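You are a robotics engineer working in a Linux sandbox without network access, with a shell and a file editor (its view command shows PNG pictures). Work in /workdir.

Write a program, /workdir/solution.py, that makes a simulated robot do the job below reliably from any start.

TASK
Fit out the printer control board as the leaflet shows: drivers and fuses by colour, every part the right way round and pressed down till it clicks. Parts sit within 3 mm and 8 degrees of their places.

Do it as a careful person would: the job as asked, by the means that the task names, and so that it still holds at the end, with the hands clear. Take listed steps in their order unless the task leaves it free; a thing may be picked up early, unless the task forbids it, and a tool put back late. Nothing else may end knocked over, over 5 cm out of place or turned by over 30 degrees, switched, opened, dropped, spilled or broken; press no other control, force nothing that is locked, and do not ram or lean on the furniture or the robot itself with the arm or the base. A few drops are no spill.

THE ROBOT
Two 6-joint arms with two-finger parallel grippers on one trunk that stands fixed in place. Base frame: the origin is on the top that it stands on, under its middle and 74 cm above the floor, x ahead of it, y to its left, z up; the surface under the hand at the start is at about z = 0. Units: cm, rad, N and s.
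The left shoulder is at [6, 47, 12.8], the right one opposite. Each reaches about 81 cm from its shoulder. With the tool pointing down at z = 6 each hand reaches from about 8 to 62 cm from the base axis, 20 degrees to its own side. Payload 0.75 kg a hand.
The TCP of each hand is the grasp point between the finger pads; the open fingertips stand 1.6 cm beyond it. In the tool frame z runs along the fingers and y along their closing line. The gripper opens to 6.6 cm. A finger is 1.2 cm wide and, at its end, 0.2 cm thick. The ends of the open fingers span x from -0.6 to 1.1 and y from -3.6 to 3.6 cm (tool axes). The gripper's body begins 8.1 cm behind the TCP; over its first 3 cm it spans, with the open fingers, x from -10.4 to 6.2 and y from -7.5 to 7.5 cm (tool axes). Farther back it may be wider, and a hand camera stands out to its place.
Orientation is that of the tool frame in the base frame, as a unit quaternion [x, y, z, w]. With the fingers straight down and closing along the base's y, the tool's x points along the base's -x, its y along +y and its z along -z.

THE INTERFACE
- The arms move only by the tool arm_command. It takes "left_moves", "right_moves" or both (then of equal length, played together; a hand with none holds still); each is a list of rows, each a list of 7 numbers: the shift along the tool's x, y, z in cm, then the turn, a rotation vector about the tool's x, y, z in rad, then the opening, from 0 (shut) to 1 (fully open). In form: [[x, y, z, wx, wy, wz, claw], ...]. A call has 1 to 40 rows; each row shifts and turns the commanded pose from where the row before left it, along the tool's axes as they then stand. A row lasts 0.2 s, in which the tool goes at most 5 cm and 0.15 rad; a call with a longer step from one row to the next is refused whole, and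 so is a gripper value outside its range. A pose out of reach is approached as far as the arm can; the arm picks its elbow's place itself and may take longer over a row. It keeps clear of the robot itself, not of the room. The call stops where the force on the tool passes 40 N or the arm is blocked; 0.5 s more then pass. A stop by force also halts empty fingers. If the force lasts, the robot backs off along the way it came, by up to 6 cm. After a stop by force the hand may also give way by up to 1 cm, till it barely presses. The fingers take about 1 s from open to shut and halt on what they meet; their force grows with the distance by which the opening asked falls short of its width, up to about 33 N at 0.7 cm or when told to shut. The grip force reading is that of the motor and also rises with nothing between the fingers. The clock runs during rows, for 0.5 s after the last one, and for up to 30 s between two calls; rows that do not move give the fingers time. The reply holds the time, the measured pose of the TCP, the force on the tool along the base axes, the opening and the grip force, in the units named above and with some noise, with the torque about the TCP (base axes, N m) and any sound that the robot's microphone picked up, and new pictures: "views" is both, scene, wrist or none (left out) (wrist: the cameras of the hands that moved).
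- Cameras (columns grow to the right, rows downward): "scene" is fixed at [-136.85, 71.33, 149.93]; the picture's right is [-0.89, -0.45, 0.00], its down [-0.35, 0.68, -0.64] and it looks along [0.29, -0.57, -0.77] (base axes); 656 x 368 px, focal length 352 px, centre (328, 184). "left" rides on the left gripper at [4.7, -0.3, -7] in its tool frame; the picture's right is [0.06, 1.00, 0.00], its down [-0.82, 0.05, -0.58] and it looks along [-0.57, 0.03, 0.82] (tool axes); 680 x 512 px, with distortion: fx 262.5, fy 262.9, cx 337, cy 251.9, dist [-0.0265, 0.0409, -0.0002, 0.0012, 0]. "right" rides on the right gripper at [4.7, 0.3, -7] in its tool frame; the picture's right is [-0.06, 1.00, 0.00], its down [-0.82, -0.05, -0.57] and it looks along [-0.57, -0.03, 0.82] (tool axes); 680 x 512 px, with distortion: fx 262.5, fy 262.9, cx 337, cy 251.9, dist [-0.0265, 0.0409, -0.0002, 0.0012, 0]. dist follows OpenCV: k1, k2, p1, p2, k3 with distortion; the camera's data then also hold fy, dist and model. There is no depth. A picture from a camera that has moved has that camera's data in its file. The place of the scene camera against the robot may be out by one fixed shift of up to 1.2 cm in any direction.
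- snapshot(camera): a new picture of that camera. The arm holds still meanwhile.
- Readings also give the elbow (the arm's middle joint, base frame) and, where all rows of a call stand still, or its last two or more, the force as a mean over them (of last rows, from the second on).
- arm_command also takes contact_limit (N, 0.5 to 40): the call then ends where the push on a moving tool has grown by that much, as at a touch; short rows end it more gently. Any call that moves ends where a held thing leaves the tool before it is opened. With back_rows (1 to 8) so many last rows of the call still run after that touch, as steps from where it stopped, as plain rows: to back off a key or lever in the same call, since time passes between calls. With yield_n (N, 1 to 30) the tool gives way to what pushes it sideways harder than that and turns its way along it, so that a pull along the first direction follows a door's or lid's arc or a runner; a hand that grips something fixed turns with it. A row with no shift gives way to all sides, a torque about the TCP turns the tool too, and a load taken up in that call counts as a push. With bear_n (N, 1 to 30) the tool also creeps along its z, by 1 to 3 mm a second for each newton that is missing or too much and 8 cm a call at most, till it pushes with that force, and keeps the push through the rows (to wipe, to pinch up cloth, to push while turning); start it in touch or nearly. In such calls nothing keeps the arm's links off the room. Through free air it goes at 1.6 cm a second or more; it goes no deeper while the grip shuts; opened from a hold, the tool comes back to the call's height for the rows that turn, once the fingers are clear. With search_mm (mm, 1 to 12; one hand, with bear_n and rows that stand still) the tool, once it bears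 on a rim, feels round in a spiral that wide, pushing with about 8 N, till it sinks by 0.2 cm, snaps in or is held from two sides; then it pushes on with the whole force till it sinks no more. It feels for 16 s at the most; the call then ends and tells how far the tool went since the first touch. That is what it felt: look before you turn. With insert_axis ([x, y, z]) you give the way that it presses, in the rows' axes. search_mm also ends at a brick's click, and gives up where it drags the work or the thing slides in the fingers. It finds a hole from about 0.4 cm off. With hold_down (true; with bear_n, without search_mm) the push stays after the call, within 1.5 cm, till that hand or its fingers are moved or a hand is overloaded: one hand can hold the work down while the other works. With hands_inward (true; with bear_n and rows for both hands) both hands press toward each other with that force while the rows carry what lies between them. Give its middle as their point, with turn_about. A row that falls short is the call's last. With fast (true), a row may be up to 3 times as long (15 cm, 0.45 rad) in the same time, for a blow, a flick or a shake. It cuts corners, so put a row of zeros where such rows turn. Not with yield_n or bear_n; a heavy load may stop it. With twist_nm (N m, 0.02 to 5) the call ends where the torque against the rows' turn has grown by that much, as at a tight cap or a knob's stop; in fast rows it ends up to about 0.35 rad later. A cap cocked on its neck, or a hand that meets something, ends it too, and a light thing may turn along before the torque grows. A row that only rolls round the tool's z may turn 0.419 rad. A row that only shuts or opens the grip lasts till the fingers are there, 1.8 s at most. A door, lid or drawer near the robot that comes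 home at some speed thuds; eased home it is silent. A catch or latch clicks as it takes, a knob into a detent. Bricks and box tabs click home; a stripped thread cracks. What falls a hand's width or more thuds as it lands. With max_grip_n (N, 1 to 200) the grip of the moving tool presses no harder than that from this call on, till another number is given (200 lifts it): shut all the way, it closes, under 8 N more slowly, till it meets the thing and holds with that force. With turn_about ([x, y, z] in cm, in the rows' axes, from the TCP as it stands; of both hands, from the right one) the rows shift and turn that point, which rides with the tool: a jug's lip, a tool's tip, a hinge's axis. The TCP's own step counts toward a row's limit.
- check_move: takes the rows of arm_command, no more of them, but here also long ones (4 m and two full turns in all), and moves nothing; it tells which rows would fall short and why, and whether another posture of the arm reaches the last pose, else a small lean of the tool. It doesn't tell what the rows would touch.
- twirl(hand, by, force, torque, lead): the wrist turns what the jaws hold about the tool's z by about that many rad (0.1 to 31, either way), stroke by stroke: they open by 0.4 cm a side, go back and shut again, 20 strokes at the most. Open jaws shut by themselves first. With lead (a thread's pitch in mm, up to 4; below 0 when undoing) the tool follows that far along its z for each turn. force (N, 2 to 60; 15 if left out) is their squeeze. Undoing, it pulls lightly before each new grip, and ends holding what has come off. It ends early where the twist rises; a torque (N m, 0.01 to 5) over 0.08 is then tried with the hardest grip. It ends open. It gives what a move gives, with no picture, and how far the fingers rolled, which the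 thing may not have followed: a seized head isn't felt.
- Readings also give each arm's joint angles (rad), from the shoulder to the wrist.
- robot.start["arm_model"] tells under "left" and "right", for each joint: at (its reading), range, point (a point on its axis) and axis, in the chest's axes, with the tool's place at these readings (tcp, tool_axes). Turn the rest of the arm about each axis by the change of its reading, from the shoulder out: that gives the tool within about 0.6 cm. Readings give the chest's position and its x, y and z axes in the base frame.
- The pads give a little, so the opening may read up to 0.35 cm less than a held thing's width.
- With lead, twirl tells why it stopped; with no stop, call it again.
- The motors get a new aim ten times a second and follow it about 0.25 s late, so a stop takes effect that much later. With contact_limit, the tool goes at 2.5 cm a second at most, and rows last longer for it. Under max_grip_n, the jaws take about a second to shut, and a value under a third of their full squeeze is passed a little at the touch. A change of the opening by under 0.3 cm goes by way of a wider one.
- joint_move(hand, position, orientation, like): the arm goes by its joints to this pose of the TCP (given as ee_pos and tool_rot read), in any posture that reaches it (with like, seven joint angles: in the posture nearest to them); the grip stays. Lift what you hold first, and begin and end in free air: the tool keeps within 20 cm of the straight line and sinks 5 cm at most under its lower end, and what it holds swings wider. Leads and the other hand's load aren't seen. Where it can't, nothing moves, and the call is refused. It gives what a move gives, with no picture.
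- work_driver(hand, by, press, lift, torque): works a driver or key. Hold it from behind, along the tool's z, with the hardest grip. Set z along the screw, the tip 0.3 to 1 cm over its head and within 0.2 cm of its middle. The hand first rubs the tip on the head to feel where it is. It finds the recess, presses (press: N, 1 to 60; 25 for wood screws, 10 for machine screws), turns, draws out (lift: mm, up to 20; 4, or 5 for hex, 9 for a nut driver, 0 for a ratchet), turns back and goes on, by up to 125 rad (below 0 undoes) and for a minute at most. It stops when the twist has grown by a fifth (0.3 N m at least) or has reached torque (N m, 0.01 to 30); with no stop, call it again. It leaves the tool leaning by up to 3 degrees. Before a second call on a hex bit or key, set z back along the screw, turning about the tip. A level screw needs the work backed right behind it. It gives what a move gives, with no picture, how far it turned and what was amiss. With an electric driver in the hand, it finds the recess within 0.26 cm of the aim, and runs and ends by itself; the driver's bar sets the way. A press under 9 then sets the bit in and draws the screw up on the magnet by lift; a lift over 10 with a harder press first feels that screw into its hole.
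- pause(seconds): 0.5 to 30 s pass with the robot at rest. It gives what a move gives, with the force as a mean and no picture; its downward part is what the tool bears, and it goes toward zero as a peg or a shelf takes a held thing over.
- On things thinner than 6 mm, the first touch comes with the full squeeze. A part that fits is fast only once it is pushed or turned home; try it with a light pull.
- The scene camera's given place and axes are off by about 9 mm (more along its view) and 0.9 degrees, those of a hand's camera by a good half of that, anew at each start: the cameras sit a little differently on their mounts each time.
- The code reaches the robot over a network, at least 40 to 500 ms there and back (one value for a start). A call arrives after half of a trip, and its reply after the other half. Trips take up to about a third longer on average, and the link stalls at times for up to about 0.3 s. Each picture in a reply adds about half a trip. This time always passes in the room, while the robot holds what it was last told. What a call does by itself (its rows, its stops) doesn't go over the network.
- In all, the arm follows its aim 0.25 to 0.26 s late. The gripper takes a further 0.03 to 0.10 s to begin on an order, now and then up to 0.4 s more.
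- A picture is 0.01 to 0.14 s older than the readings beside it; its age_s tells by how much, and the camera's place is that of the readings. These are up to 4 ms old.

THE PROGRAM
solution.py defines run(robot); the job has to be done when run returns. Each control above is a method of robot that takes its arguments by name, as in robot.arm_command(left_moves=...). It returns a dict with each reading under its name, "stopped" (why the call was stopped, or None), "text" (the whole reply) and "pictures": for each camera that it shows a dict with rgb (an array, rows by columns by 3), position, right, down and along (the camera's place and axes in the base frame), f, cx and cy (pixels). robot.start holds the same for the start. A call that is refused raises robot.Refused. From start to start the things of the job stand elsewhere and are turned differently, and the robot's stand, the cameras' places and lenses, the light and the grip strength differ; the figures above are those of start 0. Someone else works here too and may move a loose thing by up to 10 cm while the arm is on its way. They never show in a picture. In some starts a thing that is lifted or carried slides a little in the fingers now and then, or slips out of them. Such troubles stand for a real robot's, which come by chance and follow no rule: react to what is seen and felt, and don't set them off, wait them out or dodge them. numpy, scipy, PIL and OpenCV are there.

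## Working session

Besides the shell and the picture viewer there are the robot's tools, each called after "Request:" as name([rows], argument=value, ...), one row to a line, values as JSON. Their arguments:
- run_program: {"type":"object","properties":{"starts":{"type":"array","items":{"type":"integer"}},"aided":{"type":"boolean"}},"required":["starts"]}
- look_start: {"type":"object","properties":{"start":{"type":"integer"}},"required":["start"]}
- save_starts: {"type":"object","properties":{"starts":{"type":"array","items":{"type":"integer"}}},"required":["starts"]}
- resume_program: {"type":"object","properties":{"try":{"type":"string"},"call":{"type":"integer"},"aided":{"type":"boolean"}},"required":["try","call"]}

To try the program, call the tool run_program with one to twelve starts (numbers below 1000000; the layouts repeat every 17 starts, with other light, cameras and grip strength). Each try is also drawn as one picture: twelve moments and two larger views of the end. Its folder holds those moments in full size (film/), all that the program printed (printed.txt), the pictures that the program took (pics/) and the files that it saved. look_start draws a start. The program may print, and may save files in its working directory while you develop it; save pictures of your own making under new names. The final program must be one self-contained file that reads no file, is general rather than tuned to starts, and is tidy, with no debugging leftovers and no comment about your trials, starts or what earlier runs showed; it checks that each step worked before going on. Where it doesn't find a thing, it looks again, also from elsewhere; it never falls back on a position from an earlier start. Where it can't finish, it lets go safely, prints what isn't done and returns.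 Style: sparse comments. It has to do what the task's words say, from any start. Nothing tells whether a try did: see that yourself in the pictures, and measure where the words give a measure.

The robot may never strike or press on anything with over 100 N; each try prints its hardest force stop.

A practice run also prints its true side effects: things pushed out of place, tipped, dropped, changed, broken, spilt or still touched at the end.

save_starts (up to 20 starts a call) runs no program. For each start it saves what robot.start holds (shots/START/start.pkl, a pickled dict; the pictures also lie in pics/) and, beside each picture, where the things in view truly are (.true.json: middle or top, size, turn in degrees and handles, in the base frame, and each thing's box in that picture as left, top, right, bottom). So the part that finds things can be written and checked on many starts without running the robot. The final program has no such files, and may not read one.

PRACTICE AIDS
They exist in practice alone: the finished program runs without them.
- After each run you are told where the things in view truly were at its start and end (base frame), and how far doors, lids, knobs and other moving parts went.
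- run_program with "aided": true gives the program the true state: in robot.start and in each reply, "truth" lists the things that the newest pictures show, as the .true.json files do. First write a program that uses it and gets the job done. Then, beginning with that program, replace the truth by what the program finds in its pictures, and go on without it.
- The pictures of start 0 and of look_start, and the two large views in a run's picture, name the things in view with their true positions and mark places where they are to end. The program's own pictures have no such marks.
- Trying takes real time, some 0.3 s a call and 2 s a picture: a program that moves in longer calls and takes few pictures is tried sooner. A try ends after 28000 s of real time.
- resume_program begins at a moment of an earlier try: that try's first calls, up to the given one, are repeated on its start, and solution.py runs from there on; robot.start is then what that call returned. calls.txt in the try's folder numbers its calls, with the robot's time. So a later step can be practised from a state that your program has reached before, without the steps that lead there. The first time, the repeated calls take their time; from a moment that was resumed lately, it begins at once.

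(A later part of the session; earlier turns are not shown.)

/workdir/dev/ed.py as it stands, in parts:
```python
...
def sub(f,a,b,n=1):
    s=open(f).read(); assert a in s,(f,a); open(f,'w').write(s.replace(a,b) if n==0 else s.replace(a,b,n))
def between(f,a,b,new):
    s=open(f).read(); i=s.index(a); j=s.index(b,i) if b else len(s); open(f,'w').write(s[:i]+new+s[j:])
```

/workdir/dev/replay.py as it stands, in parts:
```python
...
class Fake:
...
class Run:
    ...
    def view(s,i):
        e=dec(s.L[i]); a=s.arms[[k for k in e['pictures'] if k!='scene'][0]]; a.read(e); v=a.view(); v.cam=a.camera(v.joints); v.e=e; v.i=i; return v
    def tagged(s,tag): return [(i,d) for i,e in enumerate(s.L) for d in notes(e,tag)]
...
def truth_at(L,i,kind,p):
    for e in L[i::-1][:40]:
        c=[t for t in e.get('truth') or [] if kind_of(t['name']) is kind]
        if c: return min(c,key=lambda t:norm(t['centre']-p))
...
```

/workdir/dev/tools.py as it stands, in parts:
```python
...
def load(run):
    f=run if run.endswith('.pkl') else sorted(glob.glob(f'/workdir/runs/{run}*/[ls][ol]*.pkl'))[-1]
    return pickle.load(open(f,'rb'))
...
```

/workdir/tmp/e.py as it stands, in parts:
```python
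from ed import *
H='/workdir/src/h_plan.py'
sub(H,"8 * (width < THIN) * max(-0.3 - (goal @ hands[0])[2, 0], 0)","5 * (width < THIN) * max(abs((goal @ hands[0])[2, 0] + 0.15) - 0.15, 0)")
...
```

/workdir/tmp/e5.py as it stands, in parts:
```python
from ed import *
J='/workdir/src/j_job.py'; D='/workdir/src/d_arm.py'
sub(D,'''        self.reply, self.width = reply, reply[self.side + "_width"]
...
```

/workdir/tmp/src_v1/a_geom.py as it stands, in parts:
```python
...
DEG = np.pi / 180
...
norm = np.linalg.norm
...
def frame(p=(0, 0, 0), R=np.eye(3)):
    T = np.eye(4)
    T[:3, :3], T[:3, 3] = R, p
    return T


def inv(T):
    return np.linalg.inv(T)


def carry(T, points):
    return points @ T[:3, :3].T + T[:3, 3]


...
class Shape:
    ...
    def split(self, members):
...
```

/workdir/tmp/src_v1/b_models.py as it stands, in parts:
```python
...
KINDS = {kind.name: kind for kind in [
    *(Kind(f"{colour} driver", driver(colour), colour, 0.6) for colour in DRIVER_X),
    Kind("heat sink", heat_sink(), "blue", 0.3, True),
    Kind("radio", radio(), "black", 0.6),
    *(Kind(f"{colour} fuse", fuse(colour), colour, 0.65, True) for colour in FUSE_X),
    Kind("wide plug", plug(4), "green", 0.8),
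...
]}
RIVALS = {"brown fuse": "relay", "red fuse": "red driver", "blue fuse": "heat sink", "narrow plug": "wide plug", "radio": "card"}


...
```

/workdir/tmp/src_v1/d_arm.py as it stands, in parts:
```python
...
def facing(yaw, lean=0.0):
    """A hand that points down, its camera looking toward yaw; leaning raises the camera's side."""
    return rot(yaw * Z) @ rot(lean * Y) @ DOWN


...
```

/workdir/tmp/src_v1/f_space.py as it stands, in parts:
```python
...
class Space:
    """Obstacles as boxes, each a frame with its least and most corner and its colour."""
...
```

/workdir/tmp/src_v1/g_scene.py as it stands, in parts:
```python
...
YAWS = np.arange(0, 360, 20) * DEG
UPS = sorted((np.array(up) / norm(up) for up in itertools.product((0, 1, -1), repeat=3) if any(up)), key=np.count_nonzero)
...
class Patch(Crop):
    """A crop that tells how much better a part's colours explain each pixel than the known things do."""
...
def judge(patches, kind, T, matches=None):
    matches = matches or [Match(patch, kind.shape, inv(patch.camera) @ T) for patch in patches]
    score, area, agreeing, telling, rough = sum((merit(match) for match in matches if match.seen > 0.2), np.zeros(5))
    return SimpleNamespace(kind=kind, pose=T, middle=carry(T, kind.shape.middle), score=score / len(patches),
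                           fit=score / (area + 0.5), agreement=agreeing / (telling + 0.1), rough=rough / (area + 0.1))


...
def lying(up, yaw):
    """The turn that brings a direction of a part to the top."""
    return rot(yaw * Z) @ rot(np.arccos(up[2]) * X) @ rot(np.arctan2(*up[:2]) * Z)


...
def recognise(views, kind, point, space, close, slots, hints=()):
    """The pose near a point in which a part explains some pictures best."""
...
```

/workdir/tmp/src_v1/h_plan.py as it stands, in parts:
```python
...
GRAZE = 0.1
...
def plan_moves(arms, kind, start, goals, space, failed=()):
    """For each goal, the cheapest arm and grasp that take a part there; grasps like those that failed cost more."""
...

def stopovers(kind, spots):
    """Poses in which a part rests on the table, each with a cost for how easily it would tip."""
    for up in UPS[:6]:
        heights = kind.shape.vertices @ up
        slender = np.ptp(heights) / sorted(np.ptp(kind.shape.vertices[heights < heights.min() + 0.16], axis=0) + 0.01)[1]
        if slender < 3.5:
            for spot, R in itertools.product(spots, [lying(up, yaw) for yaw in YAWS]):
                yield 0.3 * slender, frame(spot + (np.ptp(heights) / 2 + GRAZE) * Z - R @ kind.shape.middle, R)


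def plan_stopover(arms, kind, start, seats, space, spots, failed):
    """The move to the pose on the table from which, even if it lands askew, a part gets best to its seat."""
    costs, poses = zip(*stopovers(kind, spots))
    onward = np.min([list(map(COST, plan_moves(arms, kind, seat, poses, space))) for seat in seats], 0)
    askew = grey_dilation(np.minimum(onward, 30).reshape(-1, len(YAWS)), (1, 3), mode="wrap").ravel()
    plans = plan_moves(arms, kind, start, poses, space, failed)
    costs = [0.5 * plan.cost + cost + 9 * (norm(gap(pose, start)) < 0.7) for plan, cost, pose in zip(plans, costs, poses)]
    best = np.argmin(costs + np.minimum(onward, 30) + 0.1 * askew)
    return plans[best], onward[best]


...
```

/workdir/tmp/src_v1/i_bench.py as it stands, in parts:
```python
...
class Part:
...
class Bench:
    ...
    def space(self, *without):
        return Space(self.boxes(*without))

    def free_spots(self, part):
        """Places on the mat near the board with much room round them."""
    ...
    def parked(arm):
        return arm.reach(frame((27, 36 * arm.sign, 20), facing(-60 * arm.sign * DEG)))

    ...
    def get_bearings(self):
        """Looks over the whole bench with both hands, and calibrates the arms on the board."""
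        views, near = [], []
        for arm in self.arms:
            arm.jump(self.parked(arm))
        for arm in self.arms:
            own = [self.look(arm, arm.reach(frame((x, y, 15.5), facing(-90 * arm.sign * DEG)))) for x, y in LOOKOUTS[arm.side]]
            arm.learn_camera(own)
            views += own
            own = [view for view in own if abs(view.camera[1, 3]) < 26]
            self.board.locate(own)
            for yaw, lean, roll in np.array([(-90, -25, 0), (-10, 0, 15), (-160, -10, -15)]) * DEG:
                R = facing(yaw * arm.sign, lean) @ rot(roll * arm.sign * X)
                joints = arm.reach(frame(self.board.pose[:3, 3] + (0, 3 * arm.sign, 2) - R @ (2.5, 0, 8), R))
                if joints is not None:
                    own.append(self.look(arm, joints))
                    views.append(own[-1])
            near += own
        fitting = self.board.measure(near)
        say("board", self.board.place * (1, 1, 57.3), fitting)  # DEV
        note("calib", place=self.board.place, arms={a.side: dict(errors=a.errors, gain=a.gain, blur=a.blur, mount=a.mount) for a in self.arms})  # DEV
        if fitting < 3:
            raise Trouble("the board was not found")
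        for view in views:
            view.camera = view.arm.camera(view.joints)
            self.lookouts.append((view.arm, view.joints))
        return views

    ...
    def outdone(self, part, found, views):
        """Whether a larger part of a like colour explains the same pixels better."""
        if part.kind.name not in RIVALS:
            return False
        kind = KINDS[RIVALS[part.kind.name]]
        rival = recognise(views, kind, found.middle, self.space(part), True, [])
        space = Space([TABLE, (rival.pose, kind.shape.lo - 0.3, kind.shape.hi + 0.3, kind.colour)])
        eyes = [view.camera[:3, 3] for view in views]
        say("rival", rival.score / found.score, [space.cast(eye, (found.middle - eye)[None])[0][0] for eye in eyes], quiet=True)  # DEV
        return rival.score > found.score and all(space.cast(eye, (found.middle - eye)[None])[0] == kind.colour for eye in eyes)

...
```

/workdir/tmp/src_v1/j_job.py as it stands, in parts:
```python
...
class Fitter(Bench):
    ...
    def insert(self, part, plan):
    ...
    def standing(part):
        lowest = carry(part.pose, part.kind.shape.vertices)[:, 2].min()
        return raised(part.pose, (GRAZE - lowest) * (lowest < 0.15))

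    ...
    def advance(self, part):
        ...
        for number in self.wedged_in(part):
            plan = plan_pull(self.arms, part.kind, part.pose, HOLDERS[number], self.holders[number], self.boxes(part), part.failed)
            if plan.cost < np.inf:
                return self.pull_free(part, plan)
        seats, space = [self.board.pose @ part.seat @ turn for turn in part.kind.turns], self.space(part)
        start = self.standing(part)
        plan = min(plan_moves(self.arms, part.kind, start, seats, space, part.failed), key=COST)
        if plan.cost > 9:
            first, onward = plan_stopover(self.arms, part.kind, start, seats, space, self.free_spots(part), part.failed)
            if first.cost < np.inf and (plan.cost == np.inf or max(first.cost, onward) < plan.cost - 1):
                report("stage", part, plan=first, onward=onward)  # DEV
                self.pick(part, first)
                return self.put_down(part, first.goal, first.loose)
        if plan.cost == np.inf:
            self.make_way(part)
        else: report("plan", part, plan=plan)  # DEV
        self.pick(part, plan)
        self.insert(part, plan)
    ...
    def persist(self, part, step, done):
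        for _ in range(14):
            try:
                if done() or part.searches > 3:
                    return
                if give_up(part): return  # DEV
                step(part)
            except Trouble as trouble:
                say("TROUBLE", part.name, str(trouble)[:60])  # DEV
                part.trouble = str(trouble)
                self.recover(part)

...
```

```bash
cd /workdir && ls runs/040_start83; cat dev/v_exam.py | head -30
cat > tmp/e1.py <<'E'
from ed import *
p='/workdir/src/h_plan.py'
between(p,'def stopovers(','    onward = np.min(','''def stopovers(kind, spots, last_resorts):
    """Poses in which a part rests on the table, or has another side up at need, each with a cost for how easily it would tip."""
    for number, up in enumerate([*UPS[:6], *last_resorts]):
        heights = kind.shape.vertices @ up
        slender = np.ptp(heights) / sorted(np.ptp(kind.shape.vertices[heights < heights.min() + 0.16], axis=0) + 0.01)[1]
        if slender < 3.5 or number >= 6:
            for spot, R in itertools.product(spots, [lying(up, yaw) for yaw in YAWS]):
                place = spot + (GRAZE - heights.min()) * Z - R @ kind.shape.middle * (1, 1, 0)
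                yield 0.3 * slender if number < 6 else 8, frame(place, R)


def plan_stopover(arms, kind, start, seats, space, rests, failed):
    """The move to the pose on the table from which, even if it lands askew, a part gets best to its seat."""
    costs, poses = zip(*rests)
''')
sub('/workdir/src/j_job.py','''            first, onward = plan_stopover(self.arms, part.kind, start, seats, space, self.free_spots(part), part.failed)
''','''            rests = stopovers(part.kind, self.free_spots(part), [start[2, :3].clip(-1, 1)] * int(plan.cost == np.inf))
            first, onward = plan_stopover(self.arms, part.kind, start, seats, space, rests, part.failed)
''')
E
./py tmp/e1.py; grep -n "def stopovers" -A24 src/h_plan.py
cat > tmp/t95b.py <<'E'
import sys; sys.path.insert(0,'/workdir/dev')
from frompics import *
D=pickle.load(open('/workdir/tmp/t95.pkl','rb')); F=Fitter(Fake(pickle.load(open('/workdir/shots/0/start.pkl','rb'))))
for a,e in zip(F.arms,D['errors']): a.errors=e
fuse=[p for p in F.parts if p.name=='blue fuse'][0]; fuse.pose=D['pose']; F.boxes=lambda *a:D['boxes']
S=F.space(); seats=[D['board']@fuse.seat@t for t in fuse.kind.turns]; st=F.standing(fuse)
a,b=plan_stopover(F.arms,fuse.kind,st,seats,S,stopovers(fuse.kind,F.free_spots(fuse),[st[2,:3]]),[]); print(a.cost,b,a.arm.side,a.goal,F.free_spots(fuse))
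S2=Space([b for b in D['boxes'] if b[2][2]!=31]); print('without leaflet',[p.cost for p in plan_moves(F.arms,fuse.kind,st,seats,S2)])
E
time ./py tmp/t95b.py
```

```text
calls.txt
film
film.png
jpg
log.pkl
out.txt
pics
printed.txt
slim.pkl
solution.py
from replay import *
R=Run('runs/%s/log.pkl'%sys.argv[1]); cols=[]
for i in map(int,sys.argv[2].split(',')):
    d=[d for t in('exam','pre','held','check') for d in notes(R.L[i],t)][-1]
    for j in d['views']: cols.append(np.vstack(show(R.view(j),KINDS[d['kind']],d['found'],size=200)))
n=8; cols+=[0*cols[0]]*(-len(cols)%n if len(cols)>n else 0)
cv2.imwrite('tmp/v.png',np.vstack([np.hstack(cols[k:k+n]) for k in range(0,len(cols),n)])[...,::-1])
106:def stopovers(kind, spots, last_resorts):
107-    """Poses in which a part rests on the table, or has another side up at need, each with a cost for how easily it would tip."""
108-    for number, up in enumerate([*UPS[:6], *last_resorts]):
109-        heights = kind.shape.vertices @ up
110-        slender = np.ptp(heights) / sorted(np.ptp(kind.shape.vertices[heights < heights.min() + 0.16], axis=0) + 0.01)[1]
111-        if slender < 3.5 or number >= 6:
112-            for spot, R in itertools.product(spots, [lying(up, yaw) for yaw in YAWS]):
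113-                place = spot + (GRAZE - heights.min()) * Z - R @ kind.shape.middle * (1, 1, 0)
114-                yield 0.3 * slender if number < 6 else 8, frame(place, R)
115-
116-
117-def plan_stopover(arms, kind, start, seats, space, rests, failed):
118-    """The move to the pose on the table from which, even if it lands askew, a part gets best to its seat."""
119-    costs, poses = zip(*rests)
120-    onward = np.min([list(map(COST, plan_moves(arms, kind, seat, poses, space))) for seat in seats], 0)
121-    askew = grey_dilation(np.minimum(onward, 30).reshape(-1, len(YAWS)), (1, 3), mode="wrap").ravel()
122-    plans = plan_moves(arms, kind, start, poses, space, failed)
123-    costs = [0.5 * plan.cost + cost + 9 * (norm(gap(pose, start)) < 0.7) for plan, cost, pose in zip(plans, costs, poses)]
124-    best = np.argmin(costs + np.minimum(onward, 30) + 0.1 * askew)
125-    return plans[best], onward[best]
126-
127-
128-# ---------------------------------------------------------------- freeing a part that is stuck
129-
130-BACK = frame(-8 * Z)
3.4658485609250143 4.930331843206181 right [[ 0.94  0.01  0.34 34.18]
 [ 0.34 -0.   -0.94  0.87]
 [-0.01  1.   -0.01  1.05]
 [ 0.    0.    0.    1.  ]] [array([34.5,  0. ,  0. ]), array([43.75, -4.  ,  0.  ]), array([42.5,  6. ,  0. ])]
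without leaflet [inf, inf]
real	0m13.216s
user	0m13.160s
sys	0m0.040s
```

```bash
cd /workdir && cat > dev/v_last.py <<'E'
import sys,glob,cv2,numpy as np
ims=[]
for d in sorted(glob.glob(f'/workdir/runs/{sys.argv[1]}_*'),key=lambda d:int(d.split('start')[1])):
    f=sorted((f for f in glob.glob(d+'/pics/*.png')),key=lambda f:int(f.split('/')[-1].split('_')[0]))[-1]
    c=cv2.imread(f)[:400].copy(); cv2.putText(c,d.split('start')[1],(3,28),0,1,(0,255,255),2); ims.append(c)
ims+=[0*ims[0]]*(-len(ims)%3)
cv2.imwrite('/workdir/tmp/v.png',np.vstack([np.hstack(ims[k:k+3]) for k in range(0,len(ims),3)]))
E
./py dev/v_last.py 041
```

```text
(no output)
```

View /workdir/tmp/v.png

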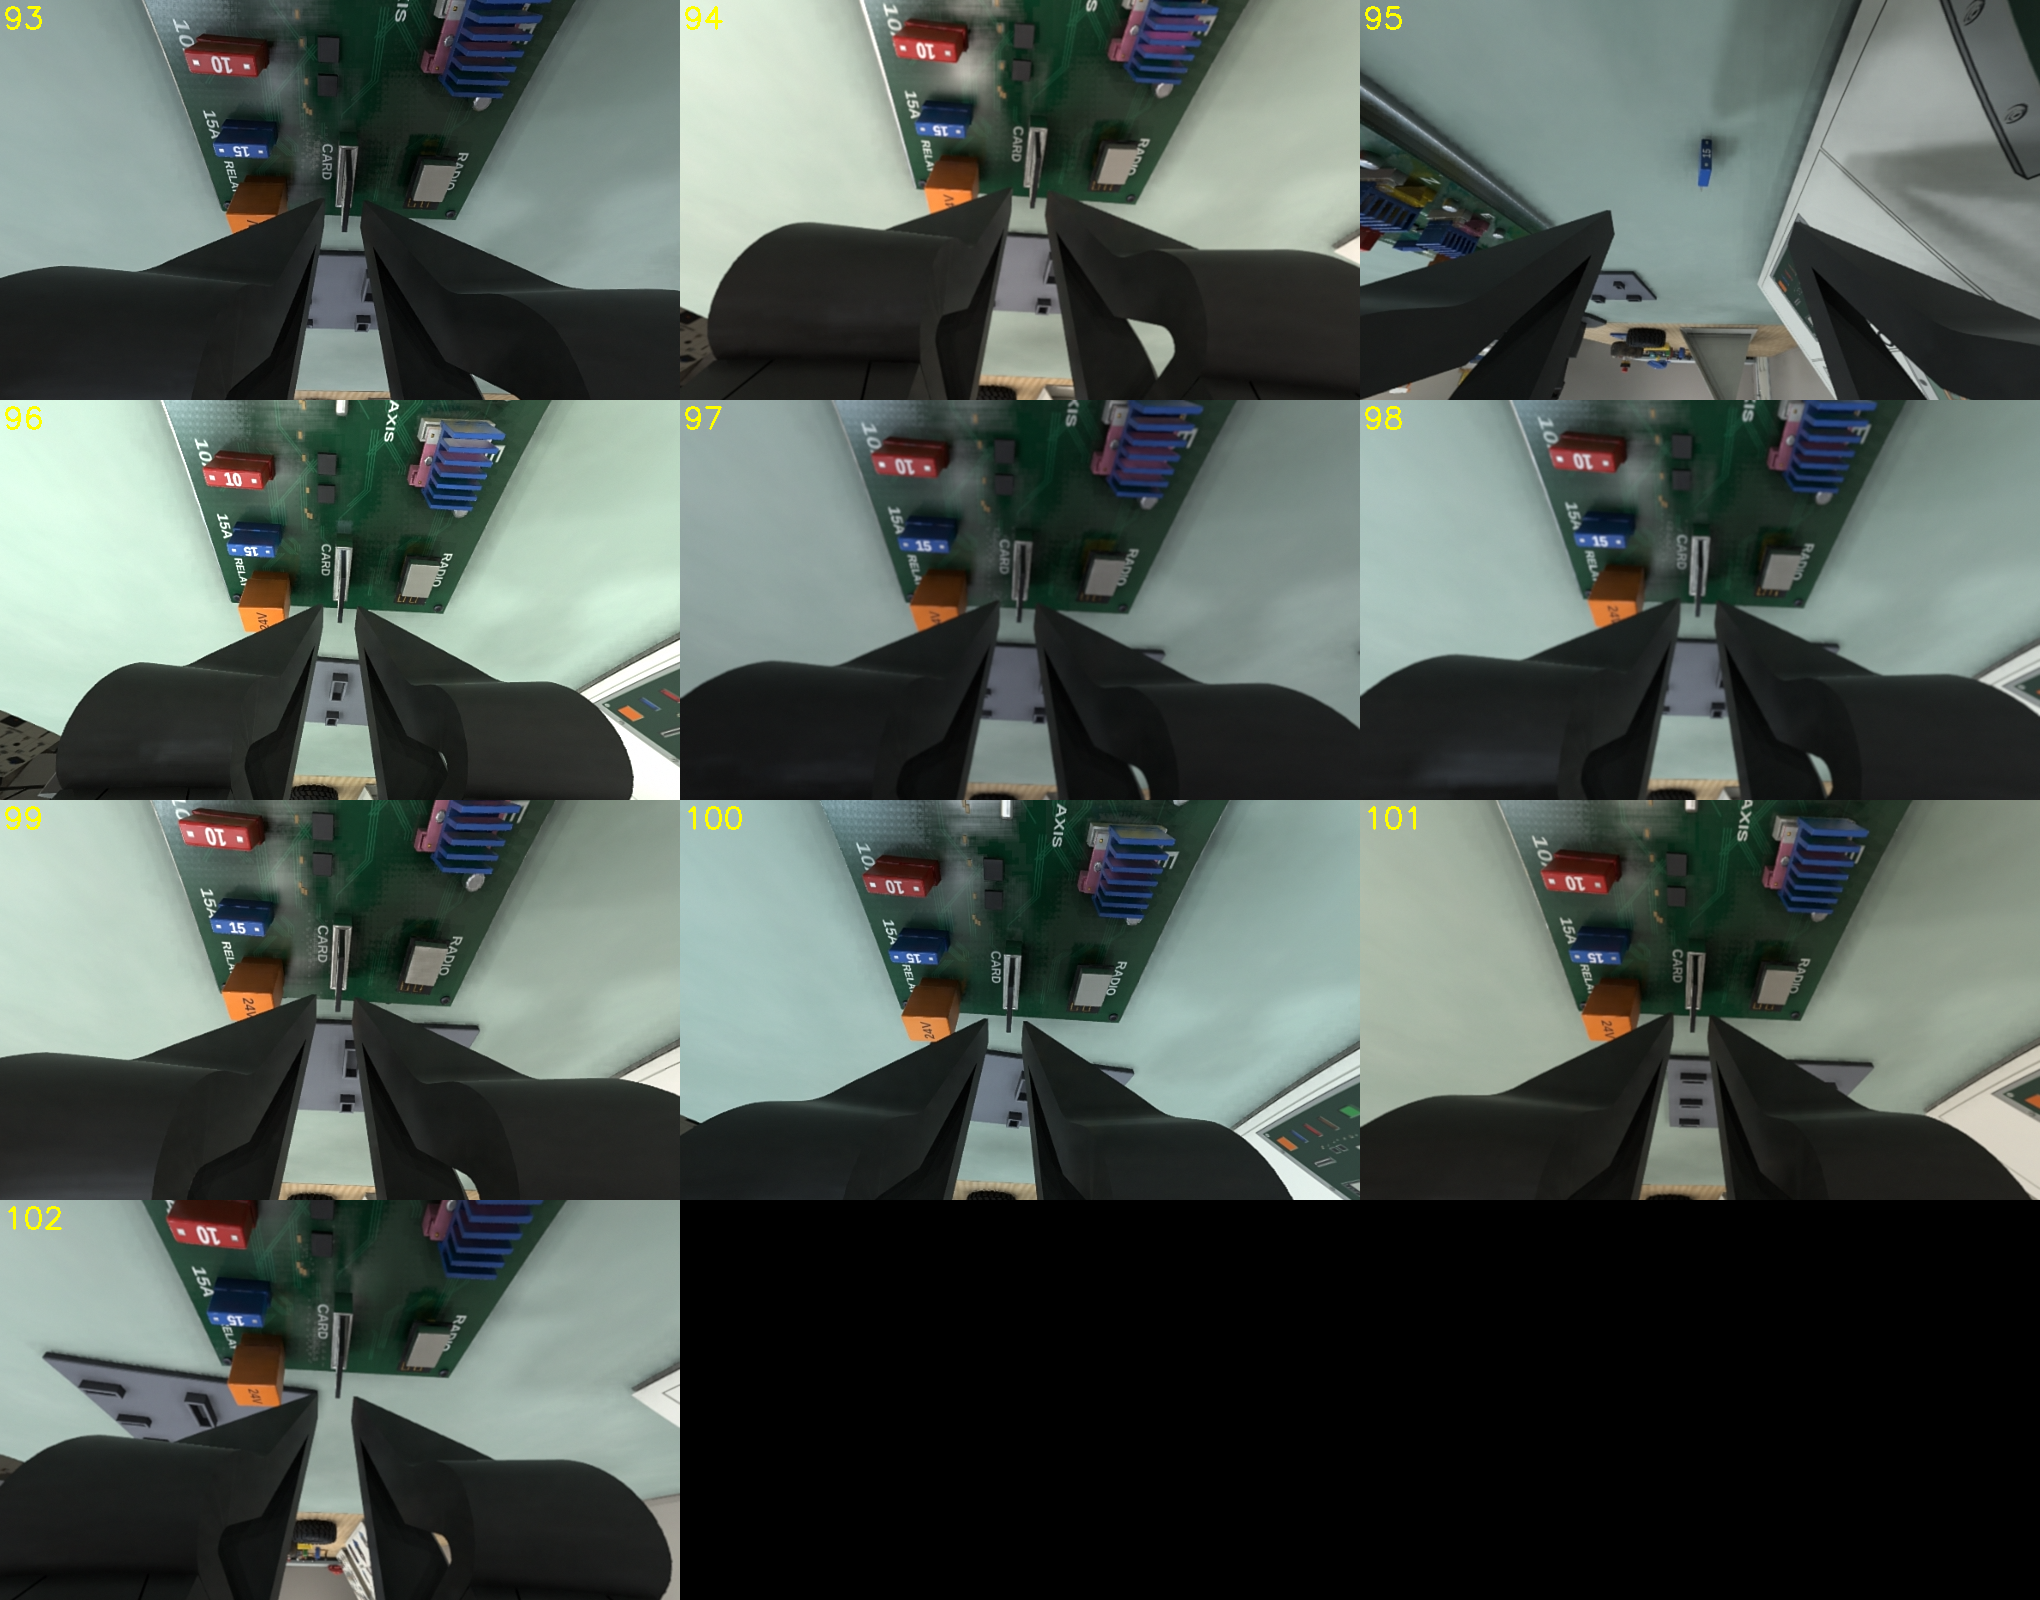

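```bash
cd /workdir && cat > dev/t_rival.py <<'E'
from replay import *
import builtins; builtins.say=builtins.report=builtins.note=lambda *a,**k:None
from i_bench import *
PAIRS={'heat sink':'blue fuse','red driver':'red fuse','wide plug':'narrow plug','relay':'brown fuse'}
BACK={v:k for k,v in PAIRS.items()}
for r in sorted(glob.glob('/workdir/runs/040*/log.pkl'))[int(sys.argv[1])::2]:
    R=Run(r); n={}
    for i,d in R.tagged('exam'):
        k=d['kind']; o=(PAIRS|BACK).get(k)
        if not o or n.get(k,0)>=(2 if k=='heat sink' else 1): continue
        mid=carry(d['found'],KINDS[k].shape.middle); t=truth_at(R.L,i,KINDS[k],mid)
        if t is None or norm(t['centre']-mid)>1: continue
        n[k]=n.get(k,0)+1
        vs=[R.view(j) for j in d['views']]; S=Space(d['boxes'])
        own=judge([Patch(v,KINDS[k],mid,40,S) for v in vs],KINDS[k],d['found'])
        f=recognise(vs,KINDS[o],mid,S,True,[])
        print('%-12s %s own %.1f (%s) | as %-12s score %.1f belief %.2f'%(k,r[-10:-8],own.score,round(d.get('score',0),1),o,f.score,f.belief),flush=True)
E
(timeout 500 ./py dev/t_rival.py 0 > tmp/r0.txt 2>&1 & timeout 500 ./py dev/t_rival.py 1 > tmp/r1.txt 2>&1; wait); cat tmp/r0.txt tmp/r1.txt | sort
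```

```text
blue fuse    83 own 2.7 (0) | as heat sink    score -2.3 belief 0.27
blue fuse    84 own 7.0 (0) | as heat sink    score 4.6 belief 2.47
blue fuse    85 own 2.3 (0) | as heat sink    score -1.8 belief 0.44
blue fuse    86 own 7.0 (0) | as heat sink    score 3.5 belief 1.81
blue fuse    87 own 2.9 (0) | as heat sink    score -0.9 belief 0.60
blue fuse    88 own 8.4 (0) | as heat sink    score 2.5 belief 1.43
blue fuse    89 own 5.9 (0) | as heat sink    score 3.7 belief 2.13
blue fuse    90 own 2.2 (0) | as heat sink    score -0.3 belief 1.07
blue fuse    91 own 7.5 (0) | as heat sink    score 4.1 belief 2.23
blue fuse    92 own 3.1 (0) | as heat sink    score -0.5 belief 0.39
brown fuse   83 own 2.5 (0) | as relay        score -3.9 belief -0.81
brown fuse   84 own 7.1 (0) | as relay        score -9.6 belief -2.36
brown fuse   85 own 6.2 (0) | as relay        score -11.9 belief -2.45
brown fuse   86 own 6.6 (0) | as relay        score -13.3 belief -2.90
brown fuse   87 own 3.9 (0) | as relay        score -8.9 belief -1.78
brown fuse   88 own 7.0 (0) | as relay        score -12.8 belief -2.63
brown fuse   89 own 7.1 (0) | as relay        score -10.2 belief -2.31
brown fuse   90 own 7.0 (0) | as relay        score -10.0 belief -2.49
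brown fuse   91 own 7.1 (0) | as relay        score -11.0 belief -2.44
brown fuse   92 own 2.3 (0) | as relay        score -9.5 belief -1.85
heat sink    83 own 5.3 (0) | as blue fuse    score 2.6 belief 2.08
heat sink    83 own 8.4 (0) | as blue fuse    score 1.1 belief 1.35
heat sink    84 own 3.7 (0) | as blue fuse    score 0.9 belief 1.78
heat sink    84 own 4.7 (0) | as blue fuse    score 3.9 belief 2.46
heat sink    85 own 5.4 (0) | as blue fuse    score 2.4 belief 1.87
heat sink    85 own 6.8 (0) | as blue fuse    score 3.1 belief 2.26
heat sink    86 own 5.4 (0) | as blue fuse    score 1.8 belief 1.69
heat sink    86 own 7.7 (0) | as blue fuse    score 1.7 belief 1.50
heat sink    87 own 4.2 (0) | as blue fuse    score 1.6 belief 1.49
heat sink    87 own 5.2 (0) | as blue fuse    score 1.9 belief 1.87
heat sink    88 own 4.3 (0) | as blue fuse    score 1.6 belief 1.71
heat sink    88 own 7.4 (0) | as blue fuse    score 3.1 belief 2.42
heat sink    89 own 4.3 (0) | as blue fuse    score 1.6 belief 1.80
heat sink    89 own 4.7 (0) | as blue fuse    score 2.5 belief 2.25
heat sink    90 own 4.7 (0) | as blue fuse    score 3.0 belief 2.09
heat sink    90 own 6.4 (0) | as blue fuse    score 2.3 belief 2.06
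heat sink    91 own 6.1 (0) | as blue fuse    score 2.4 belief 2.16
heat sink    91 own 6.6 (0) | as blue fuse    score 3.3 belief 2.37
heat sink    92 own 5.0 (0) | as blue fuse    score 2.8 belief 1.99
heat sink    92 own 6.7 (0) | as blue fuse    score 2.8 belief 2.11
narrow plug  83 own 8.8 (0) | as wide plug    score 2.5 belief 0.96
narrow plug  84 own 7.5 (0) | as wide plug    score 2.2 belief 0.86
narrow plug  85 own 8.5 (0) | as wide plug    score 1.7 belief 0.90
narrow plug  86 own 8.7 (0) | as wide plug    score -5.4 belief 0.66
narrow plug  87 own 6.1 (0) | as wide plug    score 2.3 belief 0.96
narrow plug  88 own 9.1 (0) | as wide plug    score 4.1 belief 1.24
narrow plug  89 own 8.5 (0) | as wide plug    score 1.9 belief 0.91
narrow plug  90 own 8.5 (0) | as wide plug    score 2.0 belief 0.91
narrow plug  91 own 9.3 (0) | as wide plug    score 2.9 belief 0.97
narrow plug  92 own 7.6 (0) | as wide plug    score 2.6 belief 0.95
red driver   83 own 5.0 (0) | as red fuse     score 4.0 belief 2.42
red driver   84 own 3.3 (0) | as red fuse     score 4.1 belief 2.55
red driver   85 own 5.6 (0) | as red fuse     score 3.9 belief 2.37
red driver   86 own 4.8 (0) | as red fuse     score 2.4 belief 2.01
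red driver   87 own 6.4 (0) | as red fuse     score 4.9 belief 2.92
red driver   88 own 5.9 (0) | as red fuse     score 3.6 belief 2.31
red driver   89 own 6.2 (0) | as red fuse     score 4.5 belief 2.68
red driver   90 own 5.2 (0) | as red fuse     score 4.8 belief 2.73
red driver   91 own 7.1 (0) | as red fuse     score 4.7 belief 2.91
red driver   92 own 4.9 (0) | as red fuse     score 4.0 belief 2.23
red fuse     83 own 6.6 (0) | as red driver   score 1.8 belief 2.19
red fuse     84 own 7.1 (0) | as red driver   score 3.1 belief 1.87
red fuse     85 own 6.9 (0) | as red driver   score 0.9 belief 1.43
red fuse     86 own 7.0 (0) | as red driver   score 3.6 belief 1.99
red fuse     87 own 6.4 (0) | as red driver   score 2.5 belief 1.47
red fuse     88 own 5.3 (0) | as red driver   score 2.6 belief 2.32
red fuse     89 own 7.9 (0) | as red driver   score 3.6 belief 1.98
red fuse     90 own 7.0 (0) | as red driver   score 3.2 belief 1.99
red fuse     91 own 7.3 (0) | as red driver   score 4.1 belief 2.72
red fuse     92 own 7.1 (0) | as red driver   score 3.5 belief 2.38
relay        83 own 13.7 (0) | as brown fuse   score 1.1 belief 1.45
relay        84 own 13.6 (0) | as brown fuse   score 2.1 belief 1.78
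relay        85 own 13.9 (0) | as brown fuse   score 1.3 belief 1.42
relay        86 own 15.8 (0) | as brown fuse   score 1.1 belief 1.07
relay        87 own 15.8 (0) | as brown fuse   score 3.1 belief 2.47
relay        88 own 15.5 (0) | as brown fuse   score 1.3 belief 1.54
relay        89 own 14.3 (0) | as brown fuse   score 1.8 belief 1.68
relay        90 own 13.0 (0) | as brown fuse   score 1.5 belief 2.00
relay        91 own 15.1 (0) | as brown fuse   score 0.9 belief 1.61
relay        92 own 14.9 (0) | as brown fuse   score 2.8 belief 2.46
wide plug    83 own 14.6 (0) | as narrow plug  score 5.2 belief 2.12
wide plug    84 own 12.2 (0) | as narrow plug  score 2.8 belief 1.27
wide plug    85 own 14.7 (0) | as narrow plug  score 4.8 belief 2.06
wide plug    86 own 16.0 (0) | as narrow plug  score 5.4 belief 2.19
wide plug    87 own 15.4 (0) | as narrow plug  score 5.3 belief 2.06
wide plug    88 own 13.1 (0) | as narrow plug  score 4.8 belief 2.08
wide plug    89 own 15.9 (0) | as narrow plug  score 5.1 belief 2.15
wide plug    90 own 16.1 (0) | as narrow plug  score 5.6 belief 2.19
wide plug    91 own 15.3 (0) | as narrow plug  score 5.6 belief 2.20
wide plug    92 own 13.3 (0) | as narrow plug  score 4.8 belief 2.12
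```

```bash
cd /workdir && cat > tmp/e2.py <<'E'
from ed import *
sub('/workdir/src/b_models.py','''RIVALS = {"brown fuse": "relay", "red fuse": "red driver", "blue fuse": "heat sink", "narrow plug": "wide plug", "radio": "card"}
''','''# What may be taken for a part, and how many times better it must fit the pictures to count as that instead.
RIVALS = {"brown fuse": ("relay", 1), "red fuse": ("red driver", 1), "blue fuse": ("heat sink", 1), "radio": ("card", 1),
          "narrow plug": ("wide plug", 1), "heat sink": ("blue fuse", 1.15), "red driver": ("red fuse", 1.5)}
''')
p='/workdir/src/i_bench.py'
sub(p,'"""Whether a larger part of a like colour explains the same pixels better."""','"""Whether another part of a like colour explains the same pixels better."""')
sub(p,'''        kind = KINDS[RIVALS[part.kind.name]]
''','''        name, ratio = RIVALS[part.kind.name]
        kind, needed = KINDS[name], (ratio + 0.1 * part.searches) * found.score
''')
sub(p,'return rival.score > found.score and','return rival.score > needed and')
sub(p,'facing(-60 * arm.sign * DEG)','facing(-90 * arm.sign * DEG)')
sub('/workdir/src/j_job.py','''                part.trouble = str(trouble)
''','''                print(f"A step with the {part.name} failed: {trouble}")
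                part.trouble = str(trouble)
''')
E
./py tmp/e2.py
cat > dev/t_rival2.py <<'E'
from replay import *
import builtins; builtins.say=builtins.report=builtins.note=lambda *a,**k:None
from i_bench import *
AS={'blue fuse':'heat sink','red fuse':'red driver','red driver':'red driver'}
for r in sorted(glob.glob('/workdir/runs/03[78]*/log.pkl'))[int(sys.argv[1])::2]:
    R=Run(r); n={}
    for i,d in R.tagged('exam'):
        k=d['kind']; o=AS.get(k)
        if not o or n.get(k,0)>=1: continue
        mid=carry(d['found'],KINDS[k].shape.middle); t=truth_at(R.L,i,KINDS[k],mid)
        if t is None or norm(t['centre']-mid)>1: continue
        n[k]=1
        vs=[R.view(j) for j in d['views']]; S=Space(d['boxes'])
        f=recognise(vs,KINDS[o],mid,S,True,[])
        if f.belief<1.4: continue
        out=[]; builtins.say=lambda *a,**k:out.append(a)
        res=Bench.outdone(SimpleNamespace(space=lambda *a:S),Part(o,KINDS[o],None),f,vs)
        print('%-10s as %-10s %s belief %.2f ratio %.2f %s outdone %s'%(k,o,r[-10:-8],f.belief,out[0][1],[str(x) for x in out[0][2]],res),flush=True)
E
(timeout 550 ./py dev/t_rival2.py 0 > tmp/r0.txt 2>&1 & timeout 550 ./py dev/t_rival2.py 1 > tmp/r1.txt 2>&1; wait); cat tmp/r0.txt tmp/r1.txt | sort
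```

```text
                                                                                           ~~~^^^
                                                                                           ~~~^^^
    print('%-10s as %-10s %s belief %.2f ratio %.2f %s outdone %s'%(k,o,r[-10:-8],f.belief,out[0][1],[str(x) for x in out[0][2]],res),flush=True)
    print('%-10s as %-10s %s belief %.2f ratio %.2f %s outdone %s'%(k,o,r[-10:-8],f.belief,out[0][1],[str(x) for x in out[0][2]],res),flush=True)
  File "/workdir/dev/t_rival2.py", line 18, in <module>
  File "/workdir/dev/t_rival2.py", line 18, in <module>
IndexError: list index out of range
IndexError: list index out of range
Traceback (most recent call last):
Traceback (most recent call last):
```

```bash
cd /workdir && sed -i 's/out=\[\]; builtins.say=/out=[]; sys.modules["i_bench"].say=/' dev/t_rival2.py && (timeout 550 ./py dev/t_rival2.py 0 > tmp/r0.txt 2>&1 & timeout 550 ./py dev/t_rival2.py 1 > tmp/r1.txt 2>&1; wait); cat tmp/r0.txt tmp/r1.txt | sort
```

```text
blue fuse  as heat sink  63 belief 2.07 ratio 1.62 ['blue', 'blue'] outdone True
blue fuse  as heat sink  64 belief 2.44 ratio 2.01 ['blue', 'blue'] outdone True
blue fuse  as heat sink  65 belief 1.78 ratio 1.89 ['blue', 'blue'] outdone True
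blue fuse  as heat sink  67 belief 2.42 ratio 1.87 ['blue', 'blue'] outdone True
blue fuse  as heat sink  71 belief 1.56 ratio 3.09 ['blue', 'blue'] outdone True
blue fuse  as heat sink  72 belief 1.41 ratio 4.09 ['blue', 'blue'] outdone True
blue fuse  as heat sink  74 belief 1.54 ratio 3.71 ['blue', 'blue'] outdone True
blue fuse  as heat sink  77 belief 2.36 ratio 1.70 ['blue', 'blue'] outdone True
blue fuse  as heat sink  78 belief 2.72 ratio 1.78 ['blue', 'blue'] outdone True
blue fuse  as heat sink  80 belief 1.64 ratio 2.46 ['blue', 'blue'] outdone True
blue fuse  as heat sink  81 belief 2.77 ratio 1.91 ['blue', 'blue'] outdone True
blue fuse  as heat sink  82 belief 1.66 ratio 2.88 ['blue', 'blue'] outdone True
red driver as red driver 63 belief 2.97 ratio 0.51 ['red', 'red'] outdone False
red driver as red driver 64 belief 2.96 ratio 0.50 ['red', 'red'] outdone False
red driver as red driver 65 belief 2.96 ratio 0.58 ['red', 'red'] outdone False
red driver as red driver 66 belief 2.96 ratio 0.58 ['red', 'red'] outdone False
red driver as red driver 67 belief 2.95 ratio 0.61 ['red', 'red'] outdone False
red driver as red driver 68 belief 2.97 ratio 0.56 ['red', 'red'] outdone False
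red driver as red driver 69 belief 2.96 ratio 0.47 ['red', 'red'] outdone False
red driver as red driver 70 belief 2.97 ratio 0.68 ['red', 'red'] outdone False
red driver as red driver 71 belief 2.96 ratio 0.58 ['red', 'red'] outdone False
red driver as red driver 72 belief 2.95 ratio 0.75 ['red', 'red'] outdone False
red driver as red driver 73 belief 2.98 ratio 0.65 ['red', 'red'] outdone False
red driver as red driver 74 belief 2.96 ratio 0.61 ['red', 'red'] outdone False
red driver as red driver 75 belief 2.96 ratio 0.65 ['red', 'red'] outdone False
red driver as red driver 76 belief 2.95 ratio 0.57 ['red', 'red'] outdone False
red driver as red driver 77 belief 2.96 ratio 0.65 ['red', 'red'] outdone False
red driver as red driver 78 belief 2.96 ratio 0.62 ['red', 'red'] outdone False
red driver as red driver 79 belief 2.97 ratio 0.58 ['red', 'red'] outdone False
red driver as red driver 80 belief 2.96 ratio 0.55 ['red', 'red'] outdone False
red driver as red driver 81 belief 2.95 ratio 0.46 ['red', 'red'] outdone False
red driver as red driver 82 belief 2.97 ratio 0.58 ['red', 'red'] outdone False
red fuse   as red driver 63 belief 2.22 ratio 2.14 ['red', 'red'] outdone True
red fuse   as red driver 64 belief 2.23 ratio 2.07 ['red', 'red'] outdone True
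red fuse   as red driver 65 belief 2.05 ratio 2.19 ['red', 'red'] outdone True
red fuse   as red driver 66 belief 2.27 ratio 4.21 ['red', 'red'] outdone True
red fuse   as red driver 67 belief 1.72 ratio 2.55 ['red', 'red'] outdone True
red fuse   as red driver 68 belief 2.31 ratio 2.76 ['red', 'red'] outdone True
red fuse   as red driver 69 belief 2.29 ratio 2.11 ['red', 'red'] outdone True
red fuse   as red driver 70 belief 2.04 ratio 1.78 ['red', 'red'] outdone True
red fuse   as red driver 71 belief 2.32 ratio 2.09 ['red', 'red'] outdone True
red fuse   as red driver 72 belief 2.27 ratio 2.11 ['red', 'red'] outdone True
red fuse   as red driver 73 belief 2.18 ratio 2.07 ['red', 'red'] outdone True
red fuse   as red driver 74 belief 2.03 ratio 2.20 ['red', 'red'] outdone True
red fuse   as red driver 75 belief 2.49 ratio 1.83 ['red', 'red'] outdone True
red fuse   as red driver 77 belief 1.67 ratio 3.10 ['red', 'red'] outdone True
red fuse   as red driver 78 belief 2.37 ratio 2.34 ['red', 'red'] outdone True
red fuse   as red driver 79 belief 2.42 ratio 1.73 ['red', 'red'] outdone True
red fuse   as red driver 80 belief 2.05 ratio 2.46 ['red', 'red'] outdone True
red fuse   as red driver 81 belief 2.29 ratio 1.97 ['red', 'red'] outdone True
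red fuse   as red driver 82 belief 2.25 ratio 1.87 ['red', 'red'] outdone True
```

```bash
cd /workdir && cat > dev/t_rival3.py <<'E'
from replay import *
import builtins; builtins.say=builtins.report=builtins.note=lambda *a,**k:None
from i_bench import *
for r in sorted(glob.glob('/workdir/runs/03[0-9]*/log.pkl')+glob.glob('/workdir/runs/040*/log.pkl'))[::-1][int(sys.argv[1])::2]:
    try: R=Run(r)
    except Exception: continue
    for i,d in R.tagged('exam'):
        k=d['kind']
        if k not in('heat sink','red driver'): continue
        mid=carry(d['found'],KINDS[k].shape.middle); t=truth_at(R.L,i,KINDS[k],mid)
        if t is None or norm(t['centre']-mid)>1: continue
        on=(abs(carry(inv(R.B),mid)[:2])<(11,7)).all()
        if not on and not(k=='heat sink' and ('/038' in r or t['tilt']>5)): continue
        vs=[R.view(j) for j in d['views']]; S=Space(d['boxes'])
        f=judge([Patch(v,KINDS[k],mid,40,S) for v in vs],KINDS[k],d['found'])
        out=[]; sys.modules["i_bench"].say=lambda *a,**k:out.append(a)
        res=Bench.outdone(SimpleNamespace(space=lambda *a:S),Part(k,KINDS[k],None),f,vs)
        print('%5.2f %-10s %s i %d on %d tilt %d z %.1f score %.1f outdone %s'%(out[0][1],k,r[14:-8],i,on,t['tilt'],mid[2],f.score,res),flush=True)
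E
(timeout 550 ./py dev/t_rival3.py 0 > tmp/r0.txt 2>&1 & timeout 550 ./py dev/t_rival3.py 1 > tmp/r1.txt 2>&1; wait); cat tmp/r0.txt tmp/r1.txt | wc -l;  cat tmp/r0.txt tmp/r1.txt | grep -c "on 1"; cat tmp/r0.txt tmp/r1.txt | sort -rn | head -16; grep -h True tmp/r0.txt tmp/r1.txt
```

```text
188
134
 4.30 red driver 030_start51 i 103 on 1 tilt 0 z 2.2 score 0.4 outdone True
 4.09 red driver 038_start73 i 288 on 1 tilt 0 z 2.1 score 0.5 outdone True
 2.47 red driver 037_start63 i 128 on 1 tilt 0 z 2.0 score 0.8 outdone True
 2.46 red driver 038_start80 i 119 on 1 tilt 0 z 2.1 score 0.2 outdone True
 1.98 heat sink  033_start53 i 411 on 1 tilt 90 z 2.1 score 0.6 outdone True
 1.75 red driver 031_start55 i 204 on 1 tilt 0 z 2.1 score 0.2 outdone True
 1.34 red driver 040_start85 i 104 on 1 tilt 0 z 2.1 score 1.7 outdone False
 1.20 red driver 038_start78 i 69 on 1 tilt 0 z 2.1 score 0.7 outdone False
 1.19 heat sink  030_start45 i 571 on 1 tilt 35 z 3.8 score 3.1 outdone True
 1.17 red driver 031_start57 i 94 on 1 tilt 0 z 2.1 score 0.7 outdone False
 1.16 red driver 037_start68 i 118 on 1 tilt 0 z 2.1 score 1.6 outdone False
 1.16 heat sink  038_start82 i 201 on 1 tilt 0 z 3.0 score 1.6 outdone True
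 1.12 red driver 040_start84 i 87 on 1 tilt 0 z 2.1 score 2.0 outdone False
 1.10 heat sink  030_start45 i 518 on 1 tilt 22 z 3.7 score 2.4 outdone False
 1.09 red driver 037_start69 i 112 on 1 tilt 0 z 2.0 score 0.4 outdone False
 1.08 heat sink  038_start75 i 219 on 1 tilt 0 z 3.2 score 3.4 outdone False
-8.38 red driver 040_start92 i 95 on 1 tilt 0 z 2.1 score -0.1 outdone True
 1.16 heat sink  038_start82 i 201 on 1 tilt 0 z 3.0 score 1.6 outdone True
 2.46 red driver 038_start80 i 119 on 1 tilt 0 z 2.1 score 0.2 outdone True
-0.14 heat sink  037_start70 i 284 on 1 tilt 0 z 3.1 score -1.8 outdone True
 1.98 heat sink  033_start53 i 411 on 1 tilt 90 z 2.1 score 0.6 outdone True
 1.75 red driver 031_start55 i 204 on 1 tilt 0 z 2.1 score 0.2 outdone True
 4.30 red driver 030_start51 i 103 on 1 tilt 0 z 2.2 score 0.4 outdone True
 1.19 heat sink  030_start45 i 571 on 1 tilt 35 z 3.8 score 3.1 outdone True
-0.41 red driver 040_start89 i 71 on 1 tilt 0 z 2.1 score -0.6 outdone True
 4.09 red driver 038_start73 i 288 on 1 tilt 0 z 2.1 score 0.5 outdone True
 2.47 red driver 037_start63 i 128 on 1 tilt 0 z 2.0 score 0.8 outdone True
-18.22 red driver 033_start56 i 228 on 1 tilt 0 z 2.1 score -0.1 outdone True
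-11.87 red driver 033_start56 i 527 on 1 tilt 0 z 2.1 score -0.1 outdone True
-0.85 heat sink  033_start56 i 587 on 1 tilt 0 z 2.7 score -0.2 outdone True
-8.61 red driver 031_start52 i 48 on 1 tilt 0 z 2.1 score -0.1 outdone True
```

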